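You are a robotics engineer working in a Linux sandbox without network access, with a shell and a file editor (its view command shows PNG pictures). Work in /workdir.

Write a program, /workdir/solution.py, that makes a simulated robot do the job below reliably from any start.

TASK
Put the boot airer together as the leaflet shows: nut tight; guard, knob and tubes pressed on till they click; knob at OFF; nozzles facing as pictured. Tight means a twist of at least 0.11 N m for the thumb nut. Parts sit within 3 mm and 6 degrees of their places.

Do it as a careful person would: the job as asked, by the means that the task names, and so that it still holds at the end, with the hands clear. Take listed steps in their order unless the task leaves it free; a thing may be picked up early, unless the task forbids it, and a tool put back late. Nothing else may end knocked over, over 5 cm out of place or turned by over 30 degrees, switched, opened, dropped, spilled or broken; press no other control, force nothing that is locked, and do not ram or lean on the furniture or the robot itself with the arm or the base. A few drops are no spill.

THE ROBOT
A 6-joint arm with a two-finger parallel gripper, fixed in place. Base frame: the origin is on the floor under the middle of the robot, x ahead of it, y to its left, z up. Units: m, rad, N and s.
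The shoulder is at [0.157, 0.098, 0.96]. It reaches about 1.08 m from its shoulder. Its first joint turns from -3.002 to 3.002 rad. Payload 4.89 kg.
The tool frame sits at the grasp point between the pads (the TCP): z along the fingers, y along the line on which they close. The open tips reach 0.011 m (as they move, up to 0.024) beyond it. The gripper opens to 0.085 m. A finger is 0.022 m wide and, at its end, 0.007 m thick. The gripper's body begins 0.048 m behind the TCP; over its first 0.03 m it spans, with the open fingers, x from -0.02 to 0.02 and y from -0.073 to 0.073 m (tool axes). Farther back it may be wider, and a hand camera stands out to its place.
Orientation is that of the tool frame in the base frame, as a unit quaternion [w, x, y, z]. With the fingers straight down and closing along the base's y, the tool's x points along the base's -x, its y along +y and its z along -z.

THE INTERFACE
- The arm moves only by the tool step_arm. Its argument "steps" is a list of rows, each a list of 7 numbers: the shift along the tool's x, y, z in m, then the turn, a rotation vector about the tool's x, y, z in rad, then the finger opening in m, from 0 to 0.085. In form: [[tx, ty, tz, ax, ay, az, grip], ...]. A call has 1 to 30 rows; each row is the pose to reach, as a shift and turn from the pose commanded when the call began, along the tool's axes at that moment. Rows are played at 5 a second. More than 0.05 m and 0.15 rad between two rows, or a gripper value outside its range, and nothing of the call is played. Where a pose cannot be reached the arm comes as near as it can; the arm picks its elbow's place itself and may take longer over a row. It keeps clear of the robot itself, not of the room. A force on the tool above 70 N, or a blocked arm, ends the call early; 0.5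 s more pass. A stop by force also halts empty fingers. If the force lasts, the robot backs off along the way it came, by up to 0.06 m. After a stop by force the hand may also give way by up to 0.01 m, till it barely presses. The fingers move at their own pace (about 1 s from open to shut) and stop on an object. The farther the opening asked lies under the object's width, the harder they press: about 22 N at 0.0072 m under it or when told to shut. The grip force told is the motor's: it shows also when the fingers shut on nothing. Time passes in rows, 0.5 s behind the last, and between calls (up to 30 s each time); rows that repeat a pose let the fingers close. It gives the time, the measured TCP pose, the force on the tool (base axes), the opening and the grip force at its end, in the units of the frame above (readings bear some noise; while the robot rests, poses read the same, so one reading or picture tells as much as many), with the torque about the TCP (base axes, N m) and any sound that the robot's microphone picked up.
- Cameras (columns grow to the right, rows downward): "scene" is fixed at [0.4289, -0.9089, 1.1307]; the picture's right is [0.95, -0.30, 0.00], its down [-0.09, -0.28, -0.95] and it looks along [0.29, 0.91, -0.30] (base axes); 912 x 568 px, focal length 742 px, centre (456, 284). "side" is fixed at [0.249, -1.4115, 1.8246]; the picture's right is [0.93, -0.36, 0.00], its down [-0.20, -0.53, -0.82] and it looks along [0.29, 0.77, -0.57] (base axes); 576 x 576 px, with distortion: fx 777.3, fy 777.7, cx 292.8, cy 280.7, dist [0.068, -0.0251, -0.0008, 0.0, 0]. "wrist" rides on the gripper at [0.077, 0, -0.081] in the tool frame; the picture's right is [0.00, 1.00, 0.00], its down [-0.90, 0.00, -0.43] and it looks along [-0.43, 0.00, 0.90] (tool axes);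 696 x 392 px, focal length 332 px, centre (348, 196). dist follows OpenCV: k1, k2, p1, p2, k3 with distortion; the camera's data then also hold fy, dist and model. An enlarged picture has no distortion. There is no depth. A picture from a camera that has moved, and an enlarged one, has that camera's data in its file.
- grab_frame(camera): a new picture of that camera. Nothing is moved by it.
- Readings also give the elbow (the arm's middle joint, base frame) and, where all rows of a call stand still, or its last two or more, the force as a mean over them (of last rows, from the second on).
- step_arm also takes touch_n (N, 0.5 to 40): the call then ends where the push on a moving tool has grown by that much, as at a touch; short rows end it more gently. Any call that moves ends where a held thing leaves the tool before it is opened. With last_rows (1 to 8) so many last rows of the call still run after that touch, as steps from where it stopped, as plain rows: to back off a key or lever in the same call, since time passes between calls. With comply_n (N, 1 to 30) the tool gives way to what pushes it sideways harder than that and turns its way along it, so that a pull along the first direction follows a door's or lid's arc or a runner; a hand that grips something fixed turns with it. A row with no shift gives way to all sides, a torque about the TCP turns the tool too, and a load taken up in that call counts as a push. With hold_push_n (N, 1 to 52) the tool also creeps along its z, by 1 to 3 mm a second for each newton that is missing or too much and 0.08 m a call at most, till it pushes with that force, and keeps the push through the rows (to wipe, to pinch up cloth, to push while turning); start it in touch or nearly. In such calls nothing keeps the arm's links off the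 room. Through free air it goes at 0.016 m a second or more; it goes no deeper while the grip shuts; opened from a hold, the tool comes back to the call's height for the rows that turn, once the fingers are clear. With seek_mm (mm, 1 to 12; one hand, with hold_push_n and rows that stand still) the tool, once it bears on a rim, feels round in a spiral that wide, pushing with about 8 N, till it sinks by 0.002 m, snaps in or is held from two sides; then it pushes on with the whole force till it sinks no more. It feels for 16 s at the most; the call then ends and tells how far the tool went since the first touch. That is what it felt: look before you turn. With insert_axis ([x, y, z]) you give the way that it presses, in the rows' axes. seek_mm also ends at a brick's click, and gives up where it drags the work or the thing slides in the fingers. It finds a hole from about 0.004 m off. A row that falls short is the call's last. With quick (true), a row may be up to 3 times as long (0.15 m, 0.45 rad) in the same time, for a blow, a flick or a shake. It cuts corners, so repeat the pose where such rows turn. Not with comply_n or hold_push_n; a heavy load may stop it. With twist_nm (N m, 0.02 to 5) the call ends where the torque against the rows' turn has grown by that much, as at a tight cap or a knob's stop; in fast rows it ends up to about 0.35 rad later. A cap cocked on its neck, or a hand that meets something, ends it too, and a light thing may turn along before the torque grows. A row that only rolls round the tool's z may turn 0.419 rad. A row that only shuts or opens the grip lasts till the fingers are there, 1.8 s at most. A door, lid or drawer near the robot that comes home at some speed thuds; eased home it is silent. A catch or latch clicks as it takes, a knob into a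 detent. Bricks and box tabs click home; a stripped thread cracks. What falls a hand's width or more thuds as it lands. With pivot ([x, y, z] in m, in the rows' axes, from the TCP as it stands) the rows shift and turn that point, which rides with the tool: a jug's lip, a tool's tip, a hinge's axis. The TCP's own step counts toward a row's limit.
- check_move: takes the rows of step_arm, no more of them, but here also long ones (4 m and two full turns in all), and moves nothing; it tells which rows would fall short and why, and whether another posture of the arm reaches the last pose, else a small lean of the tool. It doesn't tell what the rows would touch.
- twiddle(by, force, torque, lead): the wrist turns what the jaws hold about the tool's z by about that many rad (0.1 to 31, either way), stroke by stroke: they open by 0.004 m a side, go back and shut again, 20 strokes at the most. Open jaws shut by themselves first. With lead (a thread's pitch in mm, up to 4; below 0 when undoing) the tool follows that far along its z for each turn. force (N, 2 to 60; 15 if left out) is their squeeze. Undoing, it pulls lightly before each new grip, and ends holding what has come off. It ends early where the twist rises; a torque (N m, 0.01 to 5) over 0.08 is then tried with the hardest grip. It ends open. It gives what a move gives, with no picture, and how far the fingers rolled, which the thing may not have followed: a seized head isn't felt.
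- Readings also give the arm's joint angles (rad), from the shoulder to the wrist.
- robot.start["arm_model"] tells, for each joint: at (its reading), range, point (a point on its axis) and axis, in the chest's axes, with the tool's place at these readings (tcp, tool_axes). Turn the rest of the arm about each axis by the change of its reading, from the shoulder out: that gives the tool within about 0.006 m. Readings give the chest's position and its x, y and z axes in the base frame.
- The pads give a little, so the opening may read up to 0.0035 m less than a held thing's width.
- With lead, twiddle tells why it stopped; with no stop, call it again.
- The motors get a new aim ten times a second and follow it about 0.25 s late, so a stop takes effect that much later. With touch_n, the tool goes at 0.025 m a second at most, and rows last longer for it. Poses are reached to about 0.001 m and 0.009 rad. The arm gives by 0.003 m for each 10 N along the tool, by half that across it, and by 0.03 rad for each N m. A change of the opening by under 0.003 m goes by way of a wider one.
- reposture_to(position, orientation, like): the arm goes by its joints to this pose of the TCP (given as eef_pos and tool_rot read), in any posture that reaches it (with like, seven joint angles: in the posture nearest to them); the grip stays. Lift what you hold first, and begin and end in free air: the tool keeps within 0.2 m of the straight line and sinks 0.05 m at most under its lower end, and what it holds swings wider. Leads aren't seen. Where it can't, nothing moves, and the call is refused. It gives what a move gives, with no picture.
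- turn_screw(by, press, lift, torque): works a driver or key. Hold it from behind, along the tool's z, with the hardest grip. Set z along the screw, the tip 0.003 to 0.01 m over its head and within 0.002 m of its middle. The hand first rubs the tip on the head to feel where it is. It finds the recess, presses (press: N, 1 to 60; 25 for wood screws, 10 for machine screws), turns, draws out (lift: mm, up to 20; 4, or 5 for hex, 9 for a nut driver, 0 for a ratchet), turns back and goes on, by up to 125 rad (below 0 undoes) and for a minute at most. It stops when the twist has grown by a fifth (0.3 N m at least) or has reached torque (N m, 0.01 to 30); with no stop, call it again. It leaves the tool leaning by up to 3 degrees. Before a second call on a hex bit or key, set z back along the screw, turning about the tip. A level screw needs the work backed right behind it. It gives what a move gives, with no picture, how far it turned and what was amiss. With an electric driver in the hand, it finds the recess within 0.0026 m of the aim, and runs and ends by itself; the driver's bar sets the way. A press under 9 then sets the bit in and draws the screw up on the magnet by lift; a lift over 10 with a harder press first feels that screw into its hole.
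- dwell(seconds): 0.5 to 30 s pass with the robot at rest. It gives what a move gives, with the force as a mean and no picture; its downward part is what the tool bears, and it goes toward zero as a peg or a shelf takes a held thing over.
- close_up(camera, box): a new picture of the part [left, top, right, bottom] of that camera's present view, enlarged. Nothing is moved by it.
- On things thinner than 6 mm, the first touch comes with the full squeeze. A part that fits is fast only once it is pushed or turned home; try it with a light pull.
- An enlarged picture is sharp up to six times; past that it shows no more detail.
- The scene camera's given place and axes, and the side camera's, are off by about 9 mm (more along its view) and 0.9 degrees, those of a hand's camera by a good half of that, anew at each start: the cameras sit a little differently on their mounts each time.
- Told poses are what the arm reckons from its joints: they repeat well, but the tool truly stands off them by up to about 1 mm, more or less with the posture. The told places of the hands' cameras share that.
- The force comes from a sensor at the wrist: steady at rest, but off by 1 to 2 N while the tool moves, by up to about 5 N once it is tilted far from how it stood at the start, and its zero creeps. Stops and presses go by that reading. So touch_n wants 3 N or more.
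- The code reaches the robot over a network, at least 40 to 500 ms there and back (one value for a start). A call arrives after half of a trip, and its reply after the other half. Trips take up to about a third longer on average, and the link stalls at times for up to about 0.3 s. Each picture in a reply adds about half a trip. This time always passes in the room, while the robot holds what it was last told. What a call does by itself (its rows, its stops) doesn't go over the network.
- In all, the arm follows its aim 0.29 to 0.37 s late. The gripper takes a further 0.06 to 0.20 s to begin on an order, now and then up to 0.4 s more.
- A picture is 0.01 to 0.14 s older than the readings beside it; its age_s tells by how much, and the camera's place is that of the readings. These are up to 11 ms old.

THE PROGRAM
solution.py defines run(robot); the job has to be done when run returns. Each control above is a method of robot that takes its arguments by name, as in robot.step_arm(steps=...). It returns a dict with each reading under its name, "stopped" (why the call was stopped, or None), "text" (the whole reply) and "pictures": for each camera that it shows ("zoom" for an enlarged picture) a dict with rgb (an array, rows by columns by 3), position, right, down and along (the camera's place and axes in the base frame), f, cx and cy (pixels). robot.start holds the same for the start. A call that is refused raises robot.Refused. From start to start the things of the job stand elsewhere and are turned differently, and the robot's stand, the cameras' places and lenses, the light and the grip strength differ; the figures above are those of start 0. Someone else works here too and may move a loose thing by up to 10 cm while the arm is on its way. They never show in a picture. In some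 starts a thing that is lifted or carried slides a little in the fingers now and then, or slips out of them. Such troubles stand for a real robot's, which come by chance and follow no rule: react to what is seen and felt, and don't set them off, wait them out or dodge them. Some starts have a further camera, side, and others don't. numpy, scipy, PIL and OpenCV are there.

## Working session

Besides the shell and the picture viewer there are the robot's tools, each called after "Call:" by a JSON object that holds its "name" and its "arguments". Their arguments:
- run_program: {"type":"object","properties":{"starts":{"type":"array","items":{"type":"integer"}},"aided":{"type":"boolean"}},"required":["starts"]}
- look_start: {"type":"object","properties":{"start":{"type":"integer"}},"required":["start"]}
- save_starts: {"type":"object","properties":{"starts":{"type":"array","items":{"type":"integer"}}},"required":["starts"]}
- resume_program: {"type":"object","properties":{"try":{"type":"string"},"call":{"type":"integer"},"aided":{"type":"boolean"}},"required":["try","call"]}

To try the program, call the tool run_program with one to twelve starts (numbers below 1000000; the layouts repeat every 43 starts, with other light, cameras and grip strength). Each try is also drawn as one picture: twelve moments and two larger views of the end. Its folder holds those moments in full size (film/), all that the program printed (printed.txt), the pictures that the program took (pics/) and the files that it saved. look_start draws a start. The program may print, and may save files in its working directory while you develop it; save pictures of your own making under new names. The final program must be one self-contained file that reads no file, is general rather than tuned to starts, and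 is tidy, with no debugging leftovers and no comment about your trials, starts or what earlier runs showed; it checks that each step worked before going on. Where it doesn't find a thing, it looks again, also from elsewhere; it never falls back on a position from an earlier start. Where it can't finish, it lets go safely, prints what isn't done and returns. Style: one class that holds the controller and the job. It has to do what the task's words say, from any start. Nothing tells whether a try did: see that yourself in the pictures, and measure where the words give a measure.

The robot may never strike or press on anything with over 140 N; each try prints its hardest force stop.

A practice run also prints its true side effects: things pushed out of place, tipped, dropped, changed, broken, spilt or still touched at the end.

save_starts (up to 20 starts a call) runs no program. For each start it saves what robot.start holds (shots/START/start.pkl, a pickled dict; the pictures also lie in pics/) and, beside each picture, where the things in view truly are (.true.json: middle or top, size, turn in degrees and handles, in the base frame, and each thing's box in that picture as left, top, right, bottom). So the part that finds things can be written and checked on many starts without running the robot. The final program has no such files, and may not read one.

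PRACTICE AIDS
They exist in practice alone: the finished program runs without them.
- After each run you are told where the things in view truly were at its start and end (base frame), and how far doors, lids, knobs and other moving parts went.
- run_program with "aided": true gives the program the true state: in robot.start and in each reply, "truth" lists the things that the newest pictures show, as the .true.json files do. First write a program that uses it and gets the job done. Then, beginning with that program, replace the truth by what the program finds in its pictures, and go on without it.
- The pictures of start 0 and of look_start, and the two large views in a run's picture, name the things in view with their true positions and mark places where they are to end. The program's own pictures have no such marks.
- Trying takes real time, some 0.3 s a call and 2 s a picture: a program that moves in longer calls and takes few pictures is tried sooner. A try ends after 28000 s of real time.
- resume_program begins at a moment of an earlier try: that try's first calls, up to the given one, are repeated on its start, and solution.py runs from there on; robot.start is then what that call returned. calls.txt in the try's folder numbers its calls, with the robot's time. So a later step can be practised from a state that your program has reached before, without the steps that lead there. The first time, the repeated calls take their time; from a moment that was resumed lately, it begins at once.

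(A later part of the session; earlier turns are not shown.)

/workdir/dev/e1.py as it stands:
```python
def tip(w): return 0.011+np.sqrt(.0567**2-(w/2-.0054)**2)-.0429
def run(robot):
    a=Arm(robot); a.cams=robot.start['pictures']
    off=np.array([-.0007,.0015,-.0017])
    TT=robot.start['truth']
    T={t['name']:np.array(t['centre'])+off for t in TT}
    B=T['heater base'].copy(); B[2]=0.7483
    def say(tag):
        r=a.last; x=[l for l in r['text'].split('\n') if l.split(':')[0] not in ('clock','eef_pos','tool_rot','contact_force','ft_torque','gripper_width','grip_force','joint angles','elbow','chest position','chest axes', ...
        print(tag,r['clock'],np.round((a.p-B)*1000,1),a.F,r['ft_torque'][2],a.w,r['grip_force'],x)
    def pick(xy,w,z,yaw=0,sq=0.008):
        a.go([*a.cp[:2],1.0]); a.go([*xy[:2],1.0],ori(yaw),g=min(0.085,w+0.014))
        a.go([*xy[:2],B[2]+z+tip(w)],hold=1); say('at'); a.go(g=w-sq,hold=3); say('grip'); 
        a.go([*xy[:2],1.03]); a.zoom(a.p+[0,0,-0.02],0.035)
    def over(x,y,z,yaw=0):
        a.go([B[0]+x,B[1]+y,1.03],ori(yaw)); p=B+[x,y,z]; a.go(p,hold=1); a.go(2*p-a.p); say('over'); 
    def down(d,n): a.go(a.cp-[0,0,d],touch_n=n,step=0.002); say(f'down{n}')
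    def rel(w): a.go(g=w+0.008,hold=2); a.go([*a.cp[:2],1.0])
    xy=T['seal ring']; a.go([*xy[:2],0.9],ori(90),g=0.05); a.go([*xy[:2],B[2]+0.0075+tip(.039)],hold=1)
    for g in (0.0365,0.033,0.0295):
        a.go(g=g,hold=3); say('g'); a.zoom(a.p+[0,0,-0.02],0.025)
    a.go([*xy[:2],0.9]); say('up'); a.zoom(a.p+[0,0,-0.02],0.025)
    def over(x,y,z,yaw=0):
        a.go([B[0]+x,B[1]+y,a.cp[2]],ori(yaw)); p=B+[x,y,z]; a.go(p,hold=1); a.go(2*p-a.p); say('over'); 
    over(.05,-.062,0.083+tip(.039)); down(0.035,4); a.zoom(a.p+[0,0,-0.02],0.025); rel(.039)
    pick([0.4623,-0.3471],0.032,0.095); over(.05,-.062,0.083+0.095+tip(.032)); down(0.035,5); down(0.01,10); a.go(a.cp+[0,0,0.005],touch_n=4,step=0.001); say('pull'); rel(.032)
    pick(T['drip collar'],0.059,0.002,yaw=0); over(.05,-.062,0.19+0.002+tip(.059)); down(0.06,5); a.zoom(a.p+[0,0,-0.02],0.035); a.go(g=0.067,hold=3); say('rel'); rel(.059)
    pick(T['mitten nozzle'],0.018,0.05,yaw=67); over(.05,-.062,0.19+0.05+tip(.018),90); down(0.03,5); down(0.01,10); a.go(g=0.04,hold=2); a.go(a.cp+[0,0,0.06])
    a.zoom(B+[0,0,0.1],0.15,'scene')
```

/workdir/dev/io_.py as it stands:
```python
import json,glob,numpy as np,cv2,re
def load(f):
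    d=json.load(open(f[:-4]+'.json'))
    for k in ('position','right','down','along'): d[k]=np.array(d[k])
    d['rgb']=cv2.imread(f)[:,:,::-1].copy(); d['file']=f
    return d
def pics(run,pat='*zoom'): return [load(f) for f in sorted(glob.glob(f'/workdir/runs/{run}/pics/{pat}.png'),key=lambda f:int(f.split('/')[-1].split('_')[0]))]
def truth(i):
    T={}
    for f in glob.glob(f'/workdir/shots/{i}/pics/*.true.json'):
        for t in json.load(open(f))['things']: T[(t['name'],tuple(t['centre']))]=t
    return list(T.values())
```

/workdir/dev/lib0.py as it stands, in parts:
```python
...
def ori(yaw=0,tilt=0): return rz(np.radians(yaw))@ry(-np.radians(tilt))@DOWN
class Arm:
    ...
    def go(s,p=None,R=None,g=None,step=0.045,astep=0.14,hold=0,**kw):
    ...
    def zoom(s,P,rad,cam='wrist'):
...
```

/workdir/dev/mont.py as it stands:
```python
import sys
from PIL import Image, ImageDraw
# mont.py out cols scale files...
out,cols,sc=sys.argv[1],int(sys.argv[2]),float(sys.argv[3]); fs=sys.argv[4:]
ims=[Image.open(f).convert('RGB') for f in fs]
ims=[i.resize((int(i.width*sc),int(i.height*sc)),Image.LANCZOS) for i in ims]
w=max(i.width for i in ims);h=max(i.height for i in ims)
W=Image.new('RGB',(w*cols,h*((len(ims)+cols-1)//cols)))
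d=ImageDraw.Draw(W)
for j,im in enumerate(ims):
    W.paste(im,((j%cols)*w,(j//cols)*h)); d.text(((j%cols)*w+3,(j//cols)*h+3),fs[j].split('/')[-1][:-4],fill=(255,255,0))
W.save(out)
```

View /tmp/a.png

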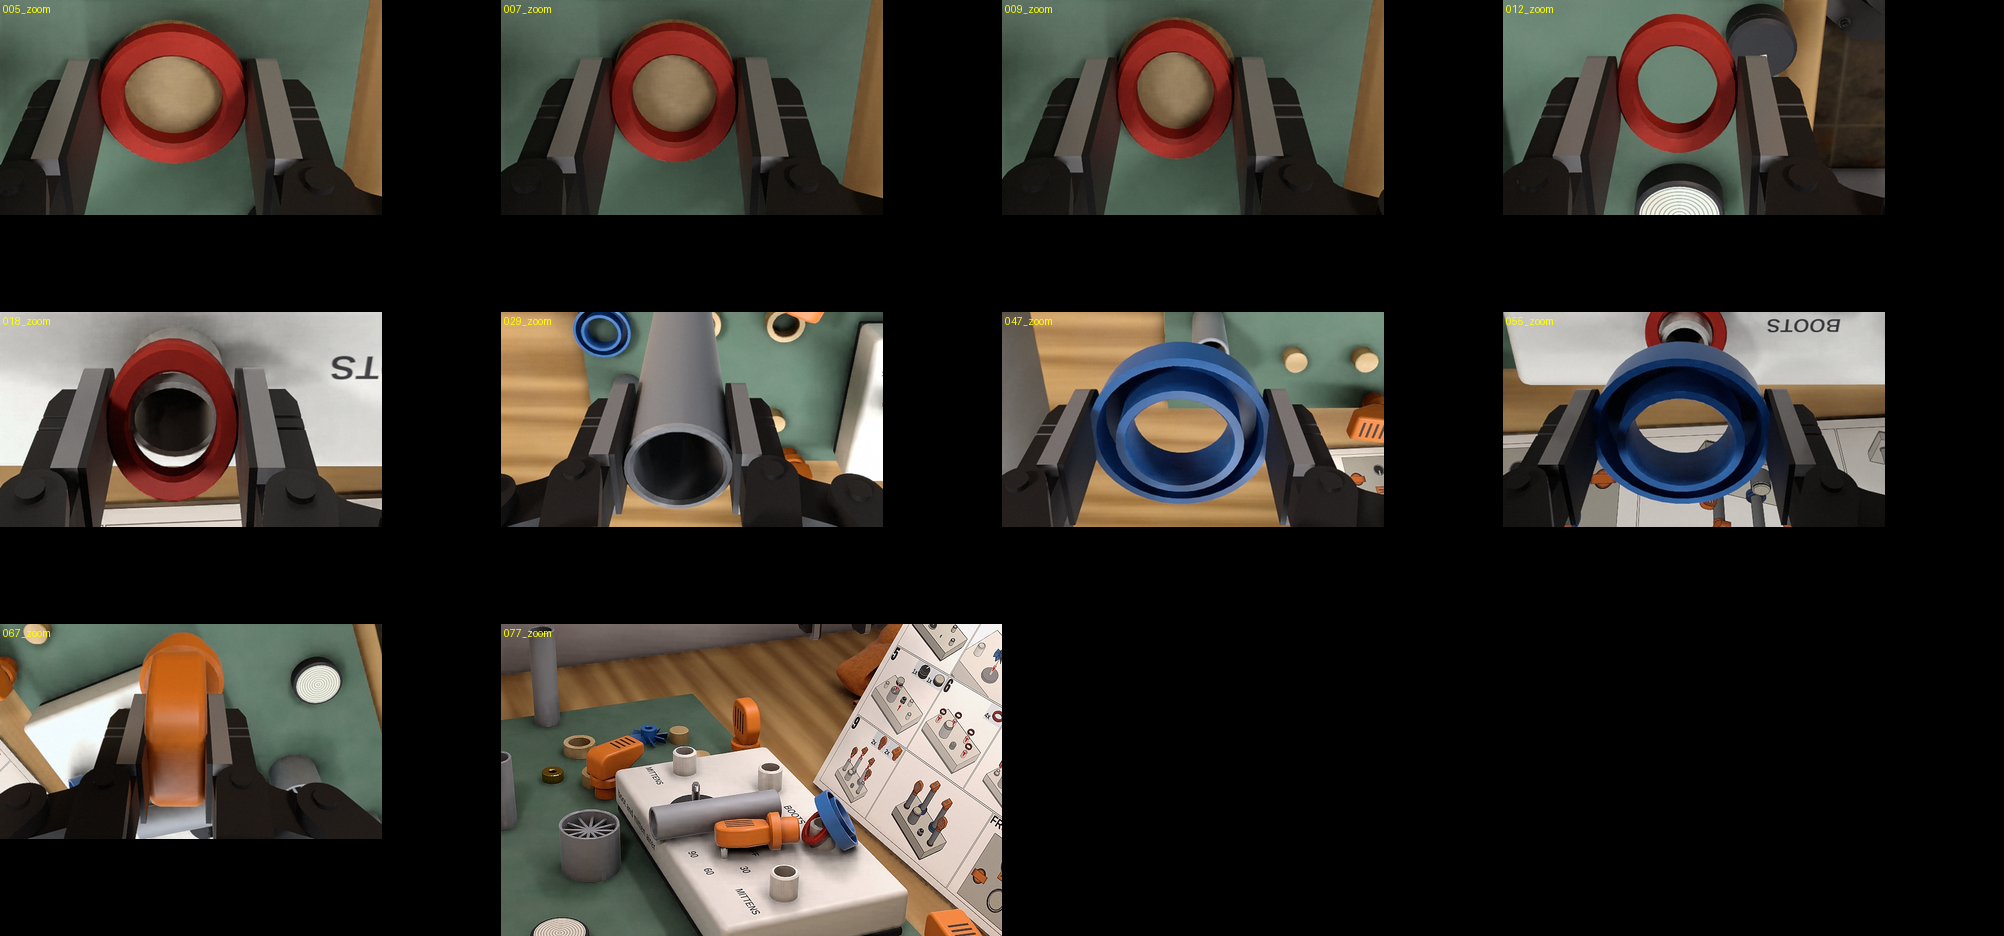

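```bash
cd /workdir
python - <<'E'
s=open('dev/e1.py').read()
s=s[:s.index("    xy=T['seal ring']")]
s+='''    def over(x,y,z,yaw=0):
        a.go([B[0]+x,B[1]+y,a.cp[2]],ori(yaw)); p=B+[x,y,z]; a.go(p,hold=1); a.go(2*p-a.p); say('over'); 
    for xy,(sx,sy),dep in [(T['seal ring'],(.05,-.062),0.003),(T['seal ring']+[0,0.47,0],(.05,.062),0.0042)]:
        p=xy+[-0.0132,0,0]
        a.go([*p[:2],0.95],ori(90),g=0.0195); a.go([*p[:2],B[2]+0.02+tip(.0126)]); a.go([*p[:2],B[2]+0.014-dep+tip(.0126)],touch_n=4); say('at')
        a.go(g=0.005,hold=3); say('g'); a.zoom(a.p+[0,0,-0.02],0.025)
        a.go([*p[:2],0.93]); say('up'); a.zoom(a.p+[0,0,-0.02],0.025)
        over(sx-0.0132,sy,0.087+tip(.0126),90); down(0.015,3); a.zoom(a.p+[0,0,-0.02],0.025); a.go(g=0.018,hold=3); say('rel'); a.go(a.cp+[0,0,0.02]); a.zoom(B+[sx,sy,0.06],0.025)
        a.go([*a.cp[:2],0.95])
    pick([0.4623,-0.3471],0.032,0.095); over(.05,-.062,0.083+0.095+tip(.032)); down(0.035,5); down(0.01,10); a.go(a.cp+[0,0,0.005],touch_n=4,step=0.001); say('pull'); rel(.032)
    pick(T['drip collar'],0.059,0.002,yaw=0,sq=0.005); over(.05,-.062,0.19+0.002+tip(.059)); down(0.06,5); a.zoom(a.p+[0,0,-0.02],0.035); a.go(g=0.067,hold=3); say('rel'); rel(.059)
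    pick(T['mitten nozzle'],0.018,0.05,yaw=67); over(.05,-.062,0.19+0.05+tip(.018),90); down(0.03,5); down(0.01,10); a.go(g=0.04,hold=2); a.go(a.cp+[0,0,0.06])
    a.zoom(B+[0,0,0.1],0.15,'scene')
'''
open('dev/e1.py','w').write(s)
E
cat dev/lib0.py dev/e1.py > solution.py
```

```text
(no output)
```

Call:
{"name": "run_program", "arguments": {"starts": [5], "aided": true}}

```text
start 5: the program ran to its end; ended at 127 s after 75 calls; force stops 0; side effects: none; picture: runs/010_start5/film.png
truly, at the start (base frame, m): heater base middle [0.625, -0.015, 0.793], turned -90.0 degrees; fan wheel middle [0.628, 0.309, 0.759], turned 84.0 degrees; air filter middle [0.417, -0.08, 0.758], turned 163.0 degrees; seal ring middle [0.413, 0.295, 0.761], turned -90.0 degrees; boot nozzle middle [0.55, 0.191, 0.779], turned 111.0 degrees; drip collar middle [0.378, 0.406, 0.758], turned -12.0 degrees; seal ring middle [0.413, -0.325, 0.761], turned -90.0 degrees; boot nozzle middle [0.72, -0.239, 0.779], turned -8.0 degrees; drip collar middle [0.546, -0.438, 0.758], turned -13.0 degrees; seal ring middle [0.413, 0.22, 0.761], turned -90.0 degrees; mitten nozzle middle [0.719, 0.215, 0.789], turned -91.0 degrees; seal ring middle [0.413, -0.25, 0.761], turned -90.0 degrees; mitten nozzle middle [0.496, -0.254, 0.789], turned -113.0 degrees; thumb nut middle [0.49, 0.246, 0.755], turned 163.0 degrees; fan guard middle [0.48, 0.044, 0.775], turned -172.0 degrees; timer knob middle [0.375, -0.192, 0.759], turned 9.0 degrees
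truly, at the end (base frame, m): heater base middle [0.625, -0.015, 0.793], turned -90.0 degrees; fan wheel middle [0.628, 0.309, 0.759], turned 84.0 degrees; air filter middle [0.417, -0.08, 0.758], turned 163.0 degrees; seal ring middle [0.413, 0.295, 0.761], turned -90.0 degrees; boot nozzle middle [0.55, 0.191, 0.779], turned 111.0 degrees; drip collar middle [0.378, 0.406, 0.758], turned -12.0 degrees; seal ring middle [0.413, -0.325, 0.761], turned -90.0 degrees; boot nozzle middle [0.72, -0.239, 0.779], turned -8.0 degrees; drip collar middle [0.675, -0.077, 0.818], turned -9.0 degrees; seal ring middle [0.675, 0.047, 0.807], turned -89.0 degrees; mitten nozzle middle [0.719, 0.215, 0.789], turned -91.0 degrees; seal ring middle [0.675, -0.077, 0.807], turned -90.0 degrees; mitten nozzle middle [0.675, -0.077, 0.956], turned -90.0 degrees; thumb nut middle [0.49, 0.246, 0.755], turned 163.0 degrees; fan guard middle [0.48, 0.044, 0.775], turned -172.0 degrees; timer knob middle [0.375, -0.192, 0.759], turned 9.0 degrees
w 14: the force on the tool changed by as much as was asked; the commanded pose now lies on the row's line, as far along as the tool got
down5 67.2 [ 49.2 -62.  178.5] [-2.4 -0.3 -0.8] 0.01 0.0319 30.1 ['heard: snap', "stopped in row 14: the force on the tool changed by as much as was asked; the commanded pose now lies on the row's line, as far along as the tool got"]
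STOP stopped in row 5: the force on the tool changed by as much as was asked; the commanded pose now lies on the row's line, as far along as the tool got
down10 68.9 [ 49.2 -62.  178.5] [-4.7  0.5 -0.1] 0.03 0.0319 29.6 ["stopped in row 5: the force on the tool changed by as much as was asked; the commanded pose now lies on the row's line, as far along as the tool got"]
STOP stopped in row 5: the force on the tool changed by as much as was asked; the commanded pose now lies on the row's line, as far along as the tool got
pull 70.6 [ 48.8 -62.4 178.4] [-2.9 -1.2 -0.1] 0.03 0.0319 30.0 ["stopped in row 5: the force on the tool changed by as much as was asked; the commanded pose now lies on the row's line, as far along as the tool got"]
at 79.6 [ -79.7 -422.5   21.9] [ 0.1 -0.3  0.2] 0.03 0.0733 0.0 []
grip 81.7 [ -79.7 -422.5   22.1] [ 0.1 -0.2  1. ] 0.0 0.0571 8.5 ['mean force: [0.05, -0.19, 0.73]']
over 89.5 [ 49.5 -62.  211.8] [-0.1 -0.1  0.2] 0.01 0.0571 8.2 []
down5 97.5 [ 49.4 -62.1 151.6] [-0.3 -0.1  0.5] -0.01 0.0571 8.6 []
rel 99.9 [ 49.5 -62.1 151.6] [-0.1  0.2  0.9] -0.02 0.0672 0.1 ['mean force: [-0.14, 0.04, 0.97]']
at 108.6 [-128.7 -238.5   75. ] [ 0.3 -0.2  0.3] 0.0 0.0323 0.1 []
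grip 110.9 [-128.7 -238.5   75.5] [ 0.2 -0.3  0.5] -0.01 0.0181 28.0 ['mean force: [0.1, -0.26, 0.44]']
over 117.6 [ 50.4 -61.5 265.2] [ 0.5 -0.3  0.6] -0.01 0.0181 27.5 []
STOP stopped in row 15: the force on the tool changed by as much as was asked; the commanded pose now lies on the row's line, as far along as the tool got
down5 121.3 [ 50.3 -62.2 242. ] [0.6 0.2 1.4] 0.01 0.0181 27.8 ["stopped in row 15: the force on the tool changed by as much as was asked; the commanded pose now lies on the row's line, as far along as the tool got"]
STOP stopped in row 5: the force on the tool changed by as much as was asked; the commanded pose now lies on the row's line, as far along as the tool got
down10 123.1 [ 50.6 -62.1 241.9] [1.  0.3 1.5] -0.01 0.0181 27.5 ["stopped in row 5: the force on the tool changed by as much as was asked; the commanded pose now lies on the row's line, as far along as the tool got"]
```

```bash
cd /workdir; grep -v STOP runs/010_start5/printed.txt | cut -c1-110 | head -14; F=(runs/010_start5/pics/*zoom.png); python dev/mont.py /tmp/a.png 5 0.42 ${F[@]}
```

```text
at 6.2 [-225.2 -234.7   35.5] [0.1 0.4 0.4] 0.0 0.0191 0.1 []
g 8.3 [-225.3 -234.7   35.5] [-0.3  0.3  0.9] 0.0 0.0115 26.1 ['mean force: [-0.24, 0.35, 0.85]']
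up 10.4 [-225.1 -235.2  181.4] [-0.4  0.6 -0.1] -0.02 0.0115 26.4 []
over 17.4 [ 37.6 -61.6 112.1] [ 0.5 -0.3  0.2] -0.03 0.0115 25.8 []
down3 19.6 [ 37.9 -61.8 102.8] [-0.2 -0.2  1. ] -0.01 0.0115 25.6 ["stopped in row 7: the force on the tool ch
rel 22.1 [ 38.  -61.8 102.8] [ 0.3 -0.4  0.7] 0.0 0.0181 0.0 ['mean force: [0.1, -0.44, 0.57]']
at 30.7 [-224.9  235.7   34.1] [-0.1 -0.6  0.3] 0.0 0.0199 0.0 []
g 32.8 [-224.9  235.7   34.1] [ 0.1 -0.3  0.5] 0.0 0.0115 25.1 ['mean force: [-0.03, -0.4, 0.49]']
up 34.9 [-226.   235.8  180.6] [-0.4  0.   0.3] -0.03 0.0115 25.9 []
over 40.3 [ 36.6  62.9 112. ] [-0.4  0.1  1.1] 0.0 0.0115 25.4 []
down3 42.6 [ 37.2  62.4 102.9] [ 0.  -0.1  0.7] -0.01 0.0115 24.8 ["stopped in row 8: the force on the tool ch
rel 44.9 [ 37.2  62.4 102.9] [-0.4 -0.5  0.4] -0.02 0.0176 0.0 ['mean force: [-0.24, -0.36, 0.39]']
at 53.9 [-163.1 -332.8  118.7] [ 0.4 -0.1  1. ] -0.01 0.0456 0.1 []
grip 56.2 [-163.1 -332.8  118.9] [ 0.1 -0.3  1.3] -0.01 0.0323 30.4 ['mean force: [0.24, -0.37, 1.13]']
```

View /tmp/a.png

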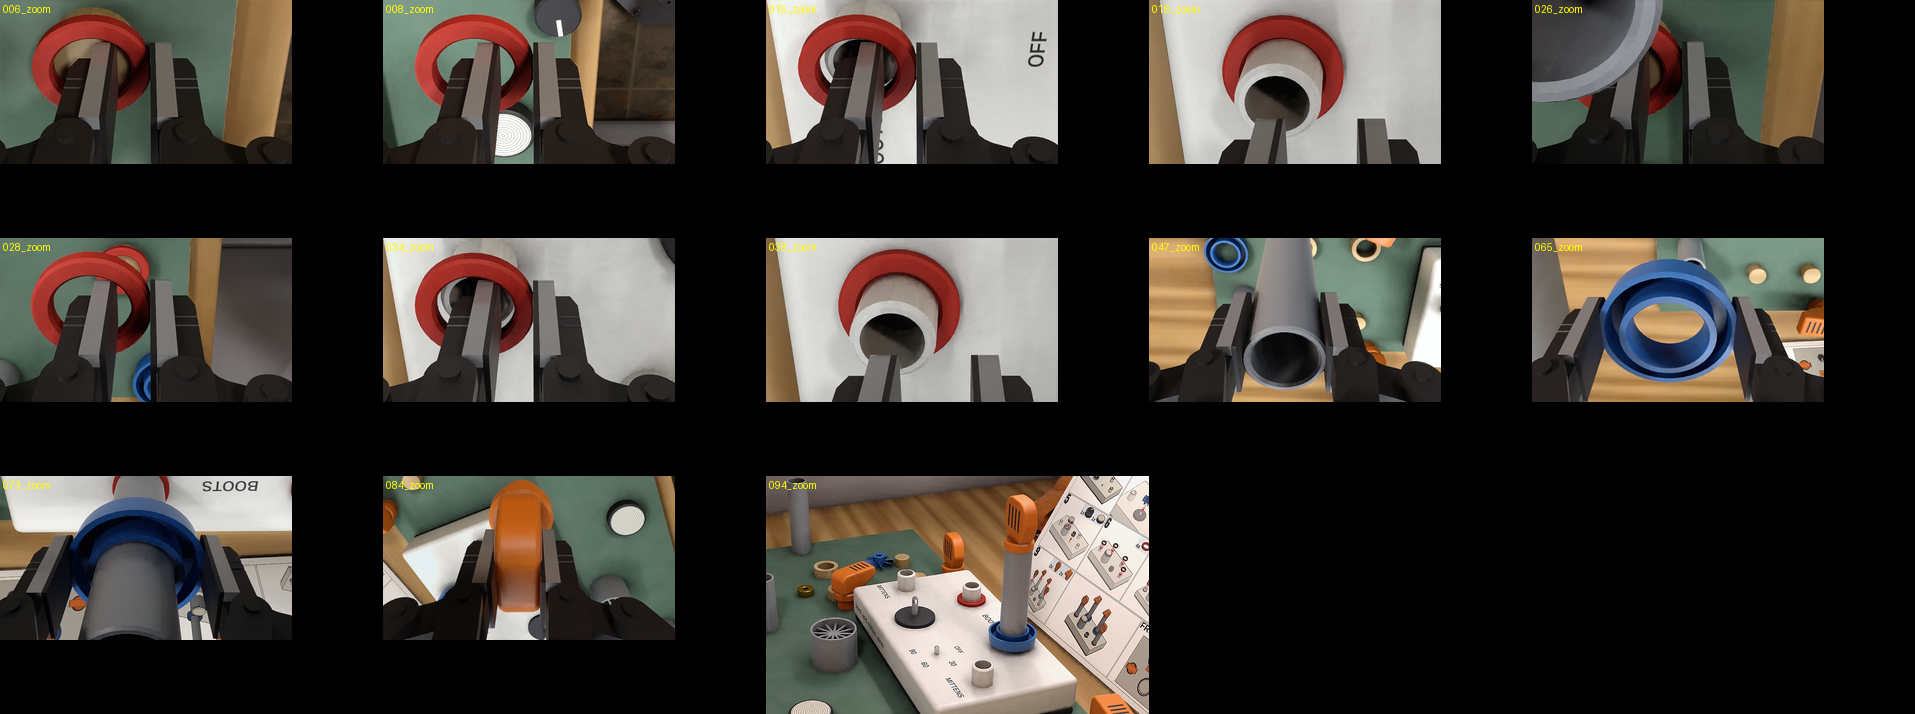

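```bash
cd /workdir
cat > dev/p1_geo.py <<'E'
"""Assembles the boot airer: finds each part with the hand camera, fits it and checks it."""
from functools import lru_cache
from itertools import product
from types import SimpleNamespace as Record

import cv2
import numpy as np
from scipy.optimize import least_squares
from scipy.spatial import ConvexHull
from scipy.spatial.transform import Rotation

MM = 0.001
DEG = np.pi / 180
X, Y, Z = np.eye(3)


# ---------------------------------------------------------------------- poses

def shift(*xyz):
    pose = np.eye(4)
    pose[:3, 3] = np.ravel(xyz)
    return pose


def turn(rotvec):
    pose = np.eye(4)
    pose[:3, :3] = cv2.Rodrigues(np.asarray(rotvec, float))[0]
    return pose


def inv(pose):
    return np.linalg.inv(pose)


def apply(pose, points):
    return np.asarray(points) @ pose[:3, :3].T + pose[:3, 3]


def rotvec(pose):
    return Rotation.from_matrix(pose[:3, :3]).as_rotvec()


def about(point, vector):
    return shift(point) @ turn(vector) @ shift(-np.asarray(point))


def norm(vector):
    return np.linalg.norm(vector, axis=-1)


def unit(vector):
    return vector / (norm(vector)[..., None] + 1e-12)


def angle(a, b):
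    return np.arctan2(norm(np.cross(a, b)), np.dot(a, b))


def swing(a, b):
    """The shortest turn that takes direction a to direction b."""
    return unit(np.cross(a, b)) * angle(a, b)


def wrap(value, period=2 * np.pi):
    return (value + period / 2) % period - period / 2


def ramp(value, zero, one):
    return np.clip((value - zero) / (one - zero), 0, 1)


DOWN = turn(Y * np.pi)


# --------------------------------------------- convex solids (arguments in mm)

def circle(radius, z, count=48, at=(0, 0)):
    a = np.arange(count) * 2 * np.pi / count
    return np.c_[at[0] + radius * np.cos(a), at[1] + radius * np.sin(a), np.full(count, z)] * MM


def solid(points):
    """A convex body: its corners and its largest faces."""
    hull = ConvexHull(points)
    a, b, c = points[hull.simplices].transpose(1, 0, 2)
    planes, face = np.unique(hull.equations.round(6), axis=0, return_inverse=True)
    area = np.bincount(face.ravel(), norm(np.cross(b - a, c - a)))
    return Record(points=points[hull.vertices], planes=planes[np.argsort(-area)[:50]])


def drum(*profile, at=(0, 0)):
    return solid(np.vstack([circle(radius, z, at=at) for radius, z in profile]))


def box(xs, ys, zs, pose=np.eye(4)):
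    return solid(apply(pose, np.array(list(product(xs, ys, zs))) * MM))


def slab(outline, half, rounding):
    """An (x, z) outline drawn out along y and swollen by its edge radius."""
    ball = np.vstack([circle(rounding * np.cos(a), rounding * np.sin(a), 16)
                      for a in np.linspace(-90, 90, 7) * DEG])[:, [0, 2, 1]]
    core = np.array([(x, y, z) for x, z in outline for y in (-half, half)]) * MM
    return solid((core[:, None] + ball).reshape(-1, 3))


def moved(pose, body):
    return Record(points=apply(pose, body.points), planes=body.planes @ inv(pose))


def crossing(bodies, eye, points, grow=0.0):
    """Where the sight line to each point enters each body (1 at the point, inf for a miss)."""
    planes = np.vstack([body.planes for body in bodies]).astype(np.float32)
    first = np.cumsum([0] + [len(body.planes) for body in bodies[:-1]])
    slope = (points - eye).astype(np.float32) @ planes[:, :3].T + 1e-12
    t = (grow - planes[:, :3] @ eye - planes[:, 3]).astype(np.float32) / slope
    enter = np.maximum.reduceat(np.where(slope < 0, t, 0), first, axis=1)
    leave = np.minimum.reduceat(np.where(slope > 0, t, np.inf), first, axis=1)
    return np.where(enter < leave, enter, np.inf)


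# ------- marks: rows of (point, direction toward the brighter side, face normal)

def rim(radius, z, bright, count=32):
    """A circular edge on a top face; bright is +1 if it is lighter outside, else -1."""
    return np.c_[circle(radius, z, count), bright * unit(circle(1, 0, count)), np.tile(Z, (count, 1))]


def stripe(centre, along, across, length, width, bright):
    """The outline of a printed bar on the face whose normal is along x across."""
    sides = [(along * length * u + across * s * width / 2, across * s)
             for u in (-0.35, 0, 0.35) for s in (-1, 1)]
    ends = [(along * s * length / 2, along * s) for s in (-1, 1)]
    return np.array([np.r_[(centre + spot) * MM, out * bright, np.cross(along, across)]
                     for spot, out in sides + ends])


# ---------------------------------------------------------------------- parts

RED, BLUE, ORANGE, BRASS, GREY, BLACK, WHITE = range(7)


def kind(name, colours, bodies, marks, period=0, reversible=False, lying=()):
    """A sort of part. period: the turn (degrees) after which it looks the same, 0 if round."""
    points = np.vstack([body.points for body in bodies])
    height = points[:, 2].max()
    rests = [turn(X * tilt * DEG) @ shift(0, 0, -height / 2) for tilt in (0, *lying)]
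    rests = [shift(0, 0, -apply(rest, points)[:, 2].min()) @ rest for rest in rests]
    marks = np.vstack(marks)
    if reversible:
        marks = np.vstack([marks, marks * np.tile([1, -1, -1], 3) + np.eye(9)[2] * height])
    return Record(name=name, colours=colours, bodies=bodies, marks=marks, points=points,
                  height=height, middle=Z * height / 2, size=norm(points - Z * height / 2).max(),
                  period=period * DEG, reversible=reversible, rests=rests)


def tube(name, length):
    return kind(name, [GREY], [drum((15.4, 0), (16, 0.6), (16, length - 0.6), (15.4, length))],
                [rim(13.1, length, 1, 48)], reversible=True, lying=[90])


STUB = [drum((11, 0), (12.4, 1.5), (12.4, 18)), drum((17.3, 18), (17.3, 26), (15.5, 28))]
FAN = kind("fan wheel", [BLUE],
           [drum((10, 0), (10, 18))]
           + [box((9, 23.8), (-0.8, 0.8), (-5.5, 5.5),
                  turn(Z * k * 45 * DEG) @ shift(0, 0, 6 * MM) @ turn(X * -28 * DEG))
              for k in range(8)],
           [rim(9.7, 18, -1), rim(5.5, 18, 1)], period=45)
NUT = kind("thumb nut", [BRASS], [drum((11.7, 0), (12.2, 0.5), (12.2, 10.5), (11.7, 11))],
           [rim(11.7, 11, -1), rim(5.2, 11, 1)], reversible=True, lying=[90])
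GUARD = kind("fan guard", [GREY], [drum((30, 0), (30, 49.4), (29.4, 50))],
             [rim(27.3, 50, 1, 48)], lying=[90])
FILTER = kind("air filter", [WHITE, BLACK], [drum((25, 0), (26, 1), (26, 15), (25, 16))],
              [rim(23, 16, -1, 48)])
KNOB = kind("timer knob", [BLACK], [drum((17, 0), (17, 16), (15, 18))],
            [rim(15, 18, -1), stripe((8.5, 0, 18.2), X, Y, 13, 3, -1)], period=360)
SEAL = kind("seal ring", [RED], [drum((18.5, 0), (19.5, 1), (19.5, 5), (18.5, 6))],
            [rim(18.5, 6, -1), rim(14, 6, 1)], reversible=True)
SHORT, LONG = tube("short tube", 80), tube("long tube", 125)
COLLAR = kind("drip collar", [BLUE], [drum((27, 0), (29.3, 3), (29.3, 13)), drum((20, 0), (20, 16))],
              [rim(26.8, 13, 1), rim(20, 16, -1), rim(17.3, 16, 1)])
BOOT = kind("boot nozzle", [ORANGE],
            STUB + [slab([(13, 31), (13, 48), (12, 51.5), (9.5, 54), (6, 55), (-43, 55), (-43, 47.5),
                          (-41, 44.5), (-15, 31)], 11, 3)],
            [stripe((x, 0, 58.2), Y, -X, 18, 2.6, 1) for x in (-15, -22, -29, -36)],
            period=360, lying=[94, -94])
MITTEN = kind("mitten nozzle", [ORANGE],
              STUB + [slab([(s * x, z) for s in (-1, 1) for x, z in
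                            [(13.5, 31), (21.8, 48), (22.6, 52), (20.3, 63), (18, 69.5), (14, 73.5),
                             (9, 75)]], 6, 3)],
              [stripe((x, s * 9.2, 55), Z, s * X, 26, 2.6, 1) for x in (-12, -4, 4, 12) for s in (-1, 1)],
              period=180, lying=[99])

# The heater base: x toward its back, y to its left, z up from the work board (mm).
DECK = 54
MOTOR, SPINDLE = (-40, 40), (-45, -52)
MITTEN_SPIGOTS, BOOT_SPIGOTS = [(-20, 128), (-20, -128)], [(50, 62), (50, -62)]
SPIGOTS = MITTEN_SPIGOTS + BOOT_SPIGOTS
HOLES = np.array([(*at, 78) for at in SPIGOTS]) * MM
HEATER = ([box((-90, 90), (-160, 160), (0, DECK)), drum((27, DECK), (27, 60), at=MOTOR),
           drum((4, 60), (4, 86), at=MOTOR), drum((3, DECK), (3, 66), at=SPINDLE)]
          + [drum((12.5, DECK), (12.5, 78), at=at) for at in SPIGOTS])

# The work board that carries the base, with its stands and holders, and the bench under it.
BENCH = -10
BOARD = ([box((-260, 110), (-450, 450), (BENCH, 0))]
         + [drum((radius, 0), (radius, top), at=(x, s * y)) for s in (-1, 1)
            for x, ys, radius, top in [(-212, (235, 310), 16.5, 8), (-88, (235, 320), 19, 16),
                                       (38, (235, 310), 12.5, 16)] for y in ys])


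# ----------------------------------------------------------------------- hand

CAMERA = shift(0.077, 0, -0.0807) @ turn(Y * -25.5 * DEG) @ turn(Z * 90 * DEG)
OPEN = 0.085


def tip(opening):
    """How far the finger tips reach beyond the TCP."""
    return np.sqrt(0.0567 ** 2 - (opening / 2 - 0.0054) ** 2) - 0.0319


@lru_cache(maxsize=None)
def hand(opening_mm):
    """The hand's solids in the tool frame; the first four are the fingers."""
    y, z = opening_mm / 2, tip(opening_mm * MM) / MM

    def pair(half, outline):
        return [solid(np.array([(x, s * a, b) for x in (-half, half) for a, b in outline]) * MM)
                for s in (-1, 1)]

    return (pair(11, [(y, z), (y + 7, z), (y, z - 38), (y + 7, z - 38)])
            + pair(8, [(y + 7, z - 5), (y + 14, z - 10), (y + 14, z - 40), (y, z - 40)])
            + pair(14, [(y, z - 38), (y + 14, z - 36), (y + 31, z - 43), (y + 33, z - 52),
                        (68, -76), (63, -98), (10, -98), (y, z - 52)])
            + pair(20, [(y, z - 42), (y + 12, z - 42), (y + 12, z - 54), (20, -80), (6, -70)])
            + [box((-16, 16), (-30, 30), (-48, -105)), drum((39, -98), (39, -160)),
               box((-57, -30), (-20, 20), (-84, -126)), box((30, 80), (-8, 8), (-102, -128)),
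               box((-14, 14), (-13, 13), (-35, -2), CAMERA)])
E
cat > dev/p2_see.py <<'E'


class Assembler:
    """The arm's controller and the assembly job."""

    # ------------------------------------------------------------------ pictures

    def as_view(self, picture, opening):
        told = shift(picture["position"])
        u, _, v = np.linalg.svd(np.array([picture[k] for k in ("right", "down", "along")]).T)
        told[:3, :3] = u @ v
        return Record(rgb=np.ascontiguousarray(picture["rgb"]), told=told, pose=told @ self.mount,
                      f=picture["f"], centre=np.array([picture["cx"], picture["cy"]]) - 0.5,
                      tool=told @ inv(CAMERA), fingers=hand(round(opening / MM))[:8])

    @staticmethod
    def project(view, points):
        local = (points - view.pose[:3, 3]) @ view.pose[:3, :3]
        return local[..., :2] / np.maximum(local[..., 2:], 0.005) * view.f + view.centre

    @staticmethod
    def framed(view, pixels, border=2):
        return np.all((pixels > border) & (pixels < np.array(view.rgb.shape[1::-1]) - 1 - border), axis=-1)

    @staticmethod
    def sample(image, pixels):
        return cv2.remap(image, pixels.astype(np.float32), None, cv2.INTER_LINEAR,
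                         borderMode=cv2.BORDER_REPLICATE)

    def outline_mask(self, view, bodies, pose):
        mask = np.zeros(view.rgb.shape[:2], np.uint8)
        for body in bodies:
            pixels = self.project(view, apply(pose, body.points)).round().astype(np.int32)
            cv2.fillConvexPoly(mask, cv2.convexHull(pixels), 1)
        return mask

    def tones(self, rgb):
        """Redness, blueness and lightness on a log scale, with the colour cast taken out."""
        c = np.log(rgb.astype(np.float32) / self.cast + 6)
        return np.stack([c[..., 0] - c[..., 1], c[..., 2] - c[..., 1], c.max(-1)], -1)

    # ------------------------------------------------- heater base and calibration

    def dark_spots(self, view):
        """Round dark patches with white all about them: their pixels and radii."""
        grey = cv2.GaussianBlur(view.rgb, (0, 0), 0.7).min(2)
        white = np.percentile(grey, 97)
        spots = []
        for level in (0.62, 0.45):
            contours, _ = cv2.findContours((grey < level * white).astype(np.uint8), cv2.RETR_LIST,
                                           cv2.CHAIN_APPROX_NONE)
            for contour in contours:
                area = -cv2.contourArea(contour, True)
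                if not 25 < area < 12000:
                    continue
                centre, axes, _ = cv2.fitEllipse(contour)
                around = centre + (contour[:, 0] - centre) * 1.6
                if (min(axes) > 0.45 * max(axes) and area > 0.7 * axes[0] * axes[1]
                        and np.median(self.sample(grey, around[None])) > 0.62 * white
                        and all(norm(spot[:2] - centre) > 4 for spot in spots)):
                    spots.append(np.r_[centre, max(axes) / 2])
        return np.reshape(spots, (-1, 3))

    def spot_base(self, view):
        """The base's rough pose from the pattern of its motor disc and spigot holes, or None."""
        spots = self.dark_spots(view)
        eye = view.pose[:3, 3]
        rays = np.c_[(spots[:, :2] - view.centre) / view.f, np.ones(len(spots))] @ view.pose[:3, :3].T
        rays /= -rays[:, 2:]
        pattern = np.vstack([HOLES, np.array([*MOTOR, 58]) * MM])
        radii = np.array([9, 9, 9, 9, 27]) * MM
        best, found = 3.0, None
        for i, j, a, b in product(range(len(spots)), range(len(spots)), range(4), range(4)):
            if i == j or a >= b:
                continue
            ratio = complex(*(rays[i] - rays[j])[:2]) / complex(*(HOLES[a] - HOLES[b])[:2])
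            if abs(np.angle(ratio)) > 60 * DEG or not 0.2 < 1 / abs(ratio) < 0.8:
                continue
            pose = shift(eye + rays[i] / abs(ratio)) @ turn(Z * np.angle(ratio)) @ shift(-HOLES[a])
            points = apply(pose, pattern)
            miss = norm(self.project(view, points)[:, None] - spots[:, :2])
            size = view.f * radii / apply(inv(view.pose), points)[:, 2]
            alike = np.abs(np.log(spots[:, 2] / size[:, None])) < 0.4
            score = (ramp(miss, 8, 2) * alike).max(1).sum()
            if score > best:
                best, found = score, pose
        return found

    def hole_pixels(self, view, base):
        """The middles of the spigot holes that show cleanly: (hole number, pixel) pairs."""
        spots = self.dark_spots(view)
        grey = view.rgb.astype(np.float32).mean(2)
        offsets = np.arange(-2, 2.01, 0.25)
        found = []
        for number, hole in enumerate(HOLES if len(spots) else []):
            middle = self.project(view, apply(base, hole))
            ring = self.project(view, apply(base, hole + circle(9, 0))) - middle
            spot = spots[np.argmin(norm(spots[:, :2] - middle))]
            if norm(spot[:2] - middle) > 3.5 * spot[2] or abs(np.log(spot[2] / norm(ring).max())) > 0.3:
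                continue
            normal = unit((np.roll(ring, 1, 0) - np.roll(ring, -1, 0))[:, ::-1] * [1, -1])
            normal *= np.sign((normal * ring).sum())
            design, fit = np.c_[normal, np.ones(len(ring))], np.r_[spot[:2], 0]
            for _ in range(4):
                lines = (fit[:2] + ring)[:, None] + normal[:, None] * (offsets + fit[2])[:, None]
                rise = np.maximum(np.diff(self.sample(grey, lines)), 0) ** 2 + 1e-6
                edge = rise @ (offsets[1:] - 0.125) / rise.sum(1)
                step = np.linalg.lstsq(design, edge, rcond=None)[0]
                fit += step
            if np.std(edge - design @ step) < 0.25 and self.framed(view, fit[:2] + ring).all():
                found.append((number, fit[:2]))
        return found

    def solve_mount(self, views):
        """Fits the base's pose and the hand camera's true mounting together."""
        seen = [(view, self.hole_pixels(view, self.base)) for view in views]
        seen = [(view, [n for n, _ in holes], np.array([p for _, p in holes]))
                for view, holes in seen if holes]
        if len(seen) < 5:
            return False

        def unpack(x):
            return shift(x[:3]) @ self.base @ turn(x[3:6]), shift(x[6:9]) @ turn(x[9:])

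        def errors(x):
            base, mount = unpack(x)
            rows = [base[:2, 2] / 0.0015, x[6:9] / 0.008, x[9:] / 0.01]
            for view, numbers, pixels in seen:
                view.pose = view.told @ mount
                miss = self.project(view, apply(base, HOLES[numbers])) - pixels
                rows += [miss.mean(0) / 0.2, (miss - miss.mean(0)).ravel() / 0.08]
            return np.concatenate(rows)

        result = least_squares(errors, np.zeros(12), x_scale=MM)
        result = least_squares(errors, result.x, x_scale=MM, loss="soft_l1", f_scale=1.5)
        self.base, self.mount = unpack(result.x)
        for view in views:
            view.pose = view.told @ self.mount
        return np.median(np.abs(result.fun)) < 2

    def learn_cast(self, views):
        """Takes the camera's colour cast from the base's white deck."""
        deck = apply(self.base, np.array(list(product((-5, 10, 25), range(-90, 91, 10), [DECK]))) * MM)
        colours = np.vstack([self.sample(v.rgb, self.project(v, deck)[None])[0] for v in views])
        colours = colours[(colours.min(1) > 90) & (colours.max(1) < 250)]
        if len(colours):
            self.cast = np.median(colours / colours.mean(1, keepdims=True), 0).astype(np.float32)
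E
cat > dev/off.py <<'E'
import sys,os,pickle; sys.path.insert(0,'/workdir/dev')
from io_ import *
_src=''.join(open(f).read() for f in sorted(glob.glob('/workdir/dev/p[0-9]_*.py')))
open('/tmp/_sol.py','w').write(_src); exec(compile(_src,'/tmp/_sol.py','exec'))
np.set_printoptions(precision=4, suppress=True, linewidth=170)
KINDS={k.name:k for k in (FAN,NUT,GUARD,FILTER,KNOB,SEAL,SHORT,LONG,COLLAR,BOOT,MITTEN)}
def blank():
    a=Assembler.__new__(Assembler); a.mount=np.eye(4); a.cast=np.ones(3,np.float32); a.parts=[]; return a
def setup(runs):
    a=blank(); V=[a.as_view(p,0.085) for r in runs for p in pics(r)]
    bs=[a.spot_base(v) for v in V]; print('spot',''.join('x' if b is not None else '.' for b in bs))
    a.base=[b for b in bs if b is not None][0]; ok=a.solve_mount(V); a.learn_cast(V); a.board=a.base.copy()
    print(ok,a.base[:3,3],rotvec(a.base),a.mount[:3,3],rotvec(a.mount),a.cast)
    return a,V
def ortho(a,V,z,res=0.001,xr=(-0.32,0.5),yr=(-0.65,0.65)):
    x=np.arange(*xr,res);y=np.arange(*yr,res); P=apply(a.base,np.stack([*np.meshgrid(x,y,indexing='ij'),np.full((len(x),len(y)),z)],-1))
    out=[]
    for v in V:
        q=a.project(v,P); m=1-cv2.dilate(a.outline_mask(v,v.fingers,v.tool),np.ones((5,5),np.uint8))
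        ok=a.framed(v,q)&(a.sample(m,q)>0); im=a.sample(v.rgb,q).astype(np.float32); im[~ok]=np.nan; out.append(im)
    return np.nan_to_num(np.nanmean(out,0)).astype(np.uint8)
def save(f,im): cv2.imwrite(f,np.ascontiguousarray(im[:,:,::-1]))
E
cat > /tmp/t.py <<'E'
exec(open('/workdir/dev/off.py').read())
import warnings; warnings.simplefilter('ignore')
O=[]
for r in (['005_start0'],['005_start1'],['005_start6'],['005_start18','007_start18']):
    a,V=setup(r); o=ortho(a,V,-0.01,0.0015)
    for x in np.arange(-0.3,0.5,0.1): cv2.line(o,(0,int((x+.32)/.0015)),(900,int((x+.32)/.0015)),(255,255,0) if abs(x)<.01 else (0,160,255),1)
    for y in np.arange(-0.6,0.65,0.1): cv2.line(o,(int((y+.65)/.0015),0),(int((y+.65)/.0015),900),(255,255,0) if abs(y)<.01 else (0,160,255),1)
    O.append(o)
save('/tmp/a.png',np.vstack([np.hstack(O[:2]),np.hstack(O[2:])]))
E
time python /tmp/t.py
```

```text
spot .xx....x..xxxxxxxx
True [0.8272 0.0229 0.7492] [ 0.0006 -0.001   0.0162] [-0.0071  0.0001  0.0041] [ 0.0008 -0.0045 -0.008 ] [1.039  0.9951 0.9661]
spot ..x...xxx.xxxxxxxx
True [0.6235 0.0448 0.7496] [-0.0002 -0.0019  0.0168] [ 0.0022  0.004  -0.0043] [-0.0047 -0.0061  0.0018] [1.0404 1.0035 0.9558]
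spot .xx...xxx.xxxxxxxx
True [0.7245 0.1836 0.749 ] [-0.0015  0.0002 -0.0001] [ 0.006  -0.0001  0.0029] [0.0001 0.0067 0.0058] [1.0233 0.9925 0.9846]
spot .xx...xxx.xxxxxxxxxx.x..xxxxxxxxxx.xxxxxxx
True [0.7242 0.1363 0.7503] [ 0.0002 -0.0008  0.0009] [-0.0012 -0.0035 -0.0078] [-0.0037  0.0008 -0.0001] [1.0166 0.9909 0.9924]
real	0m20.835s
user	0m13.641s
sys	0m2.208s
```

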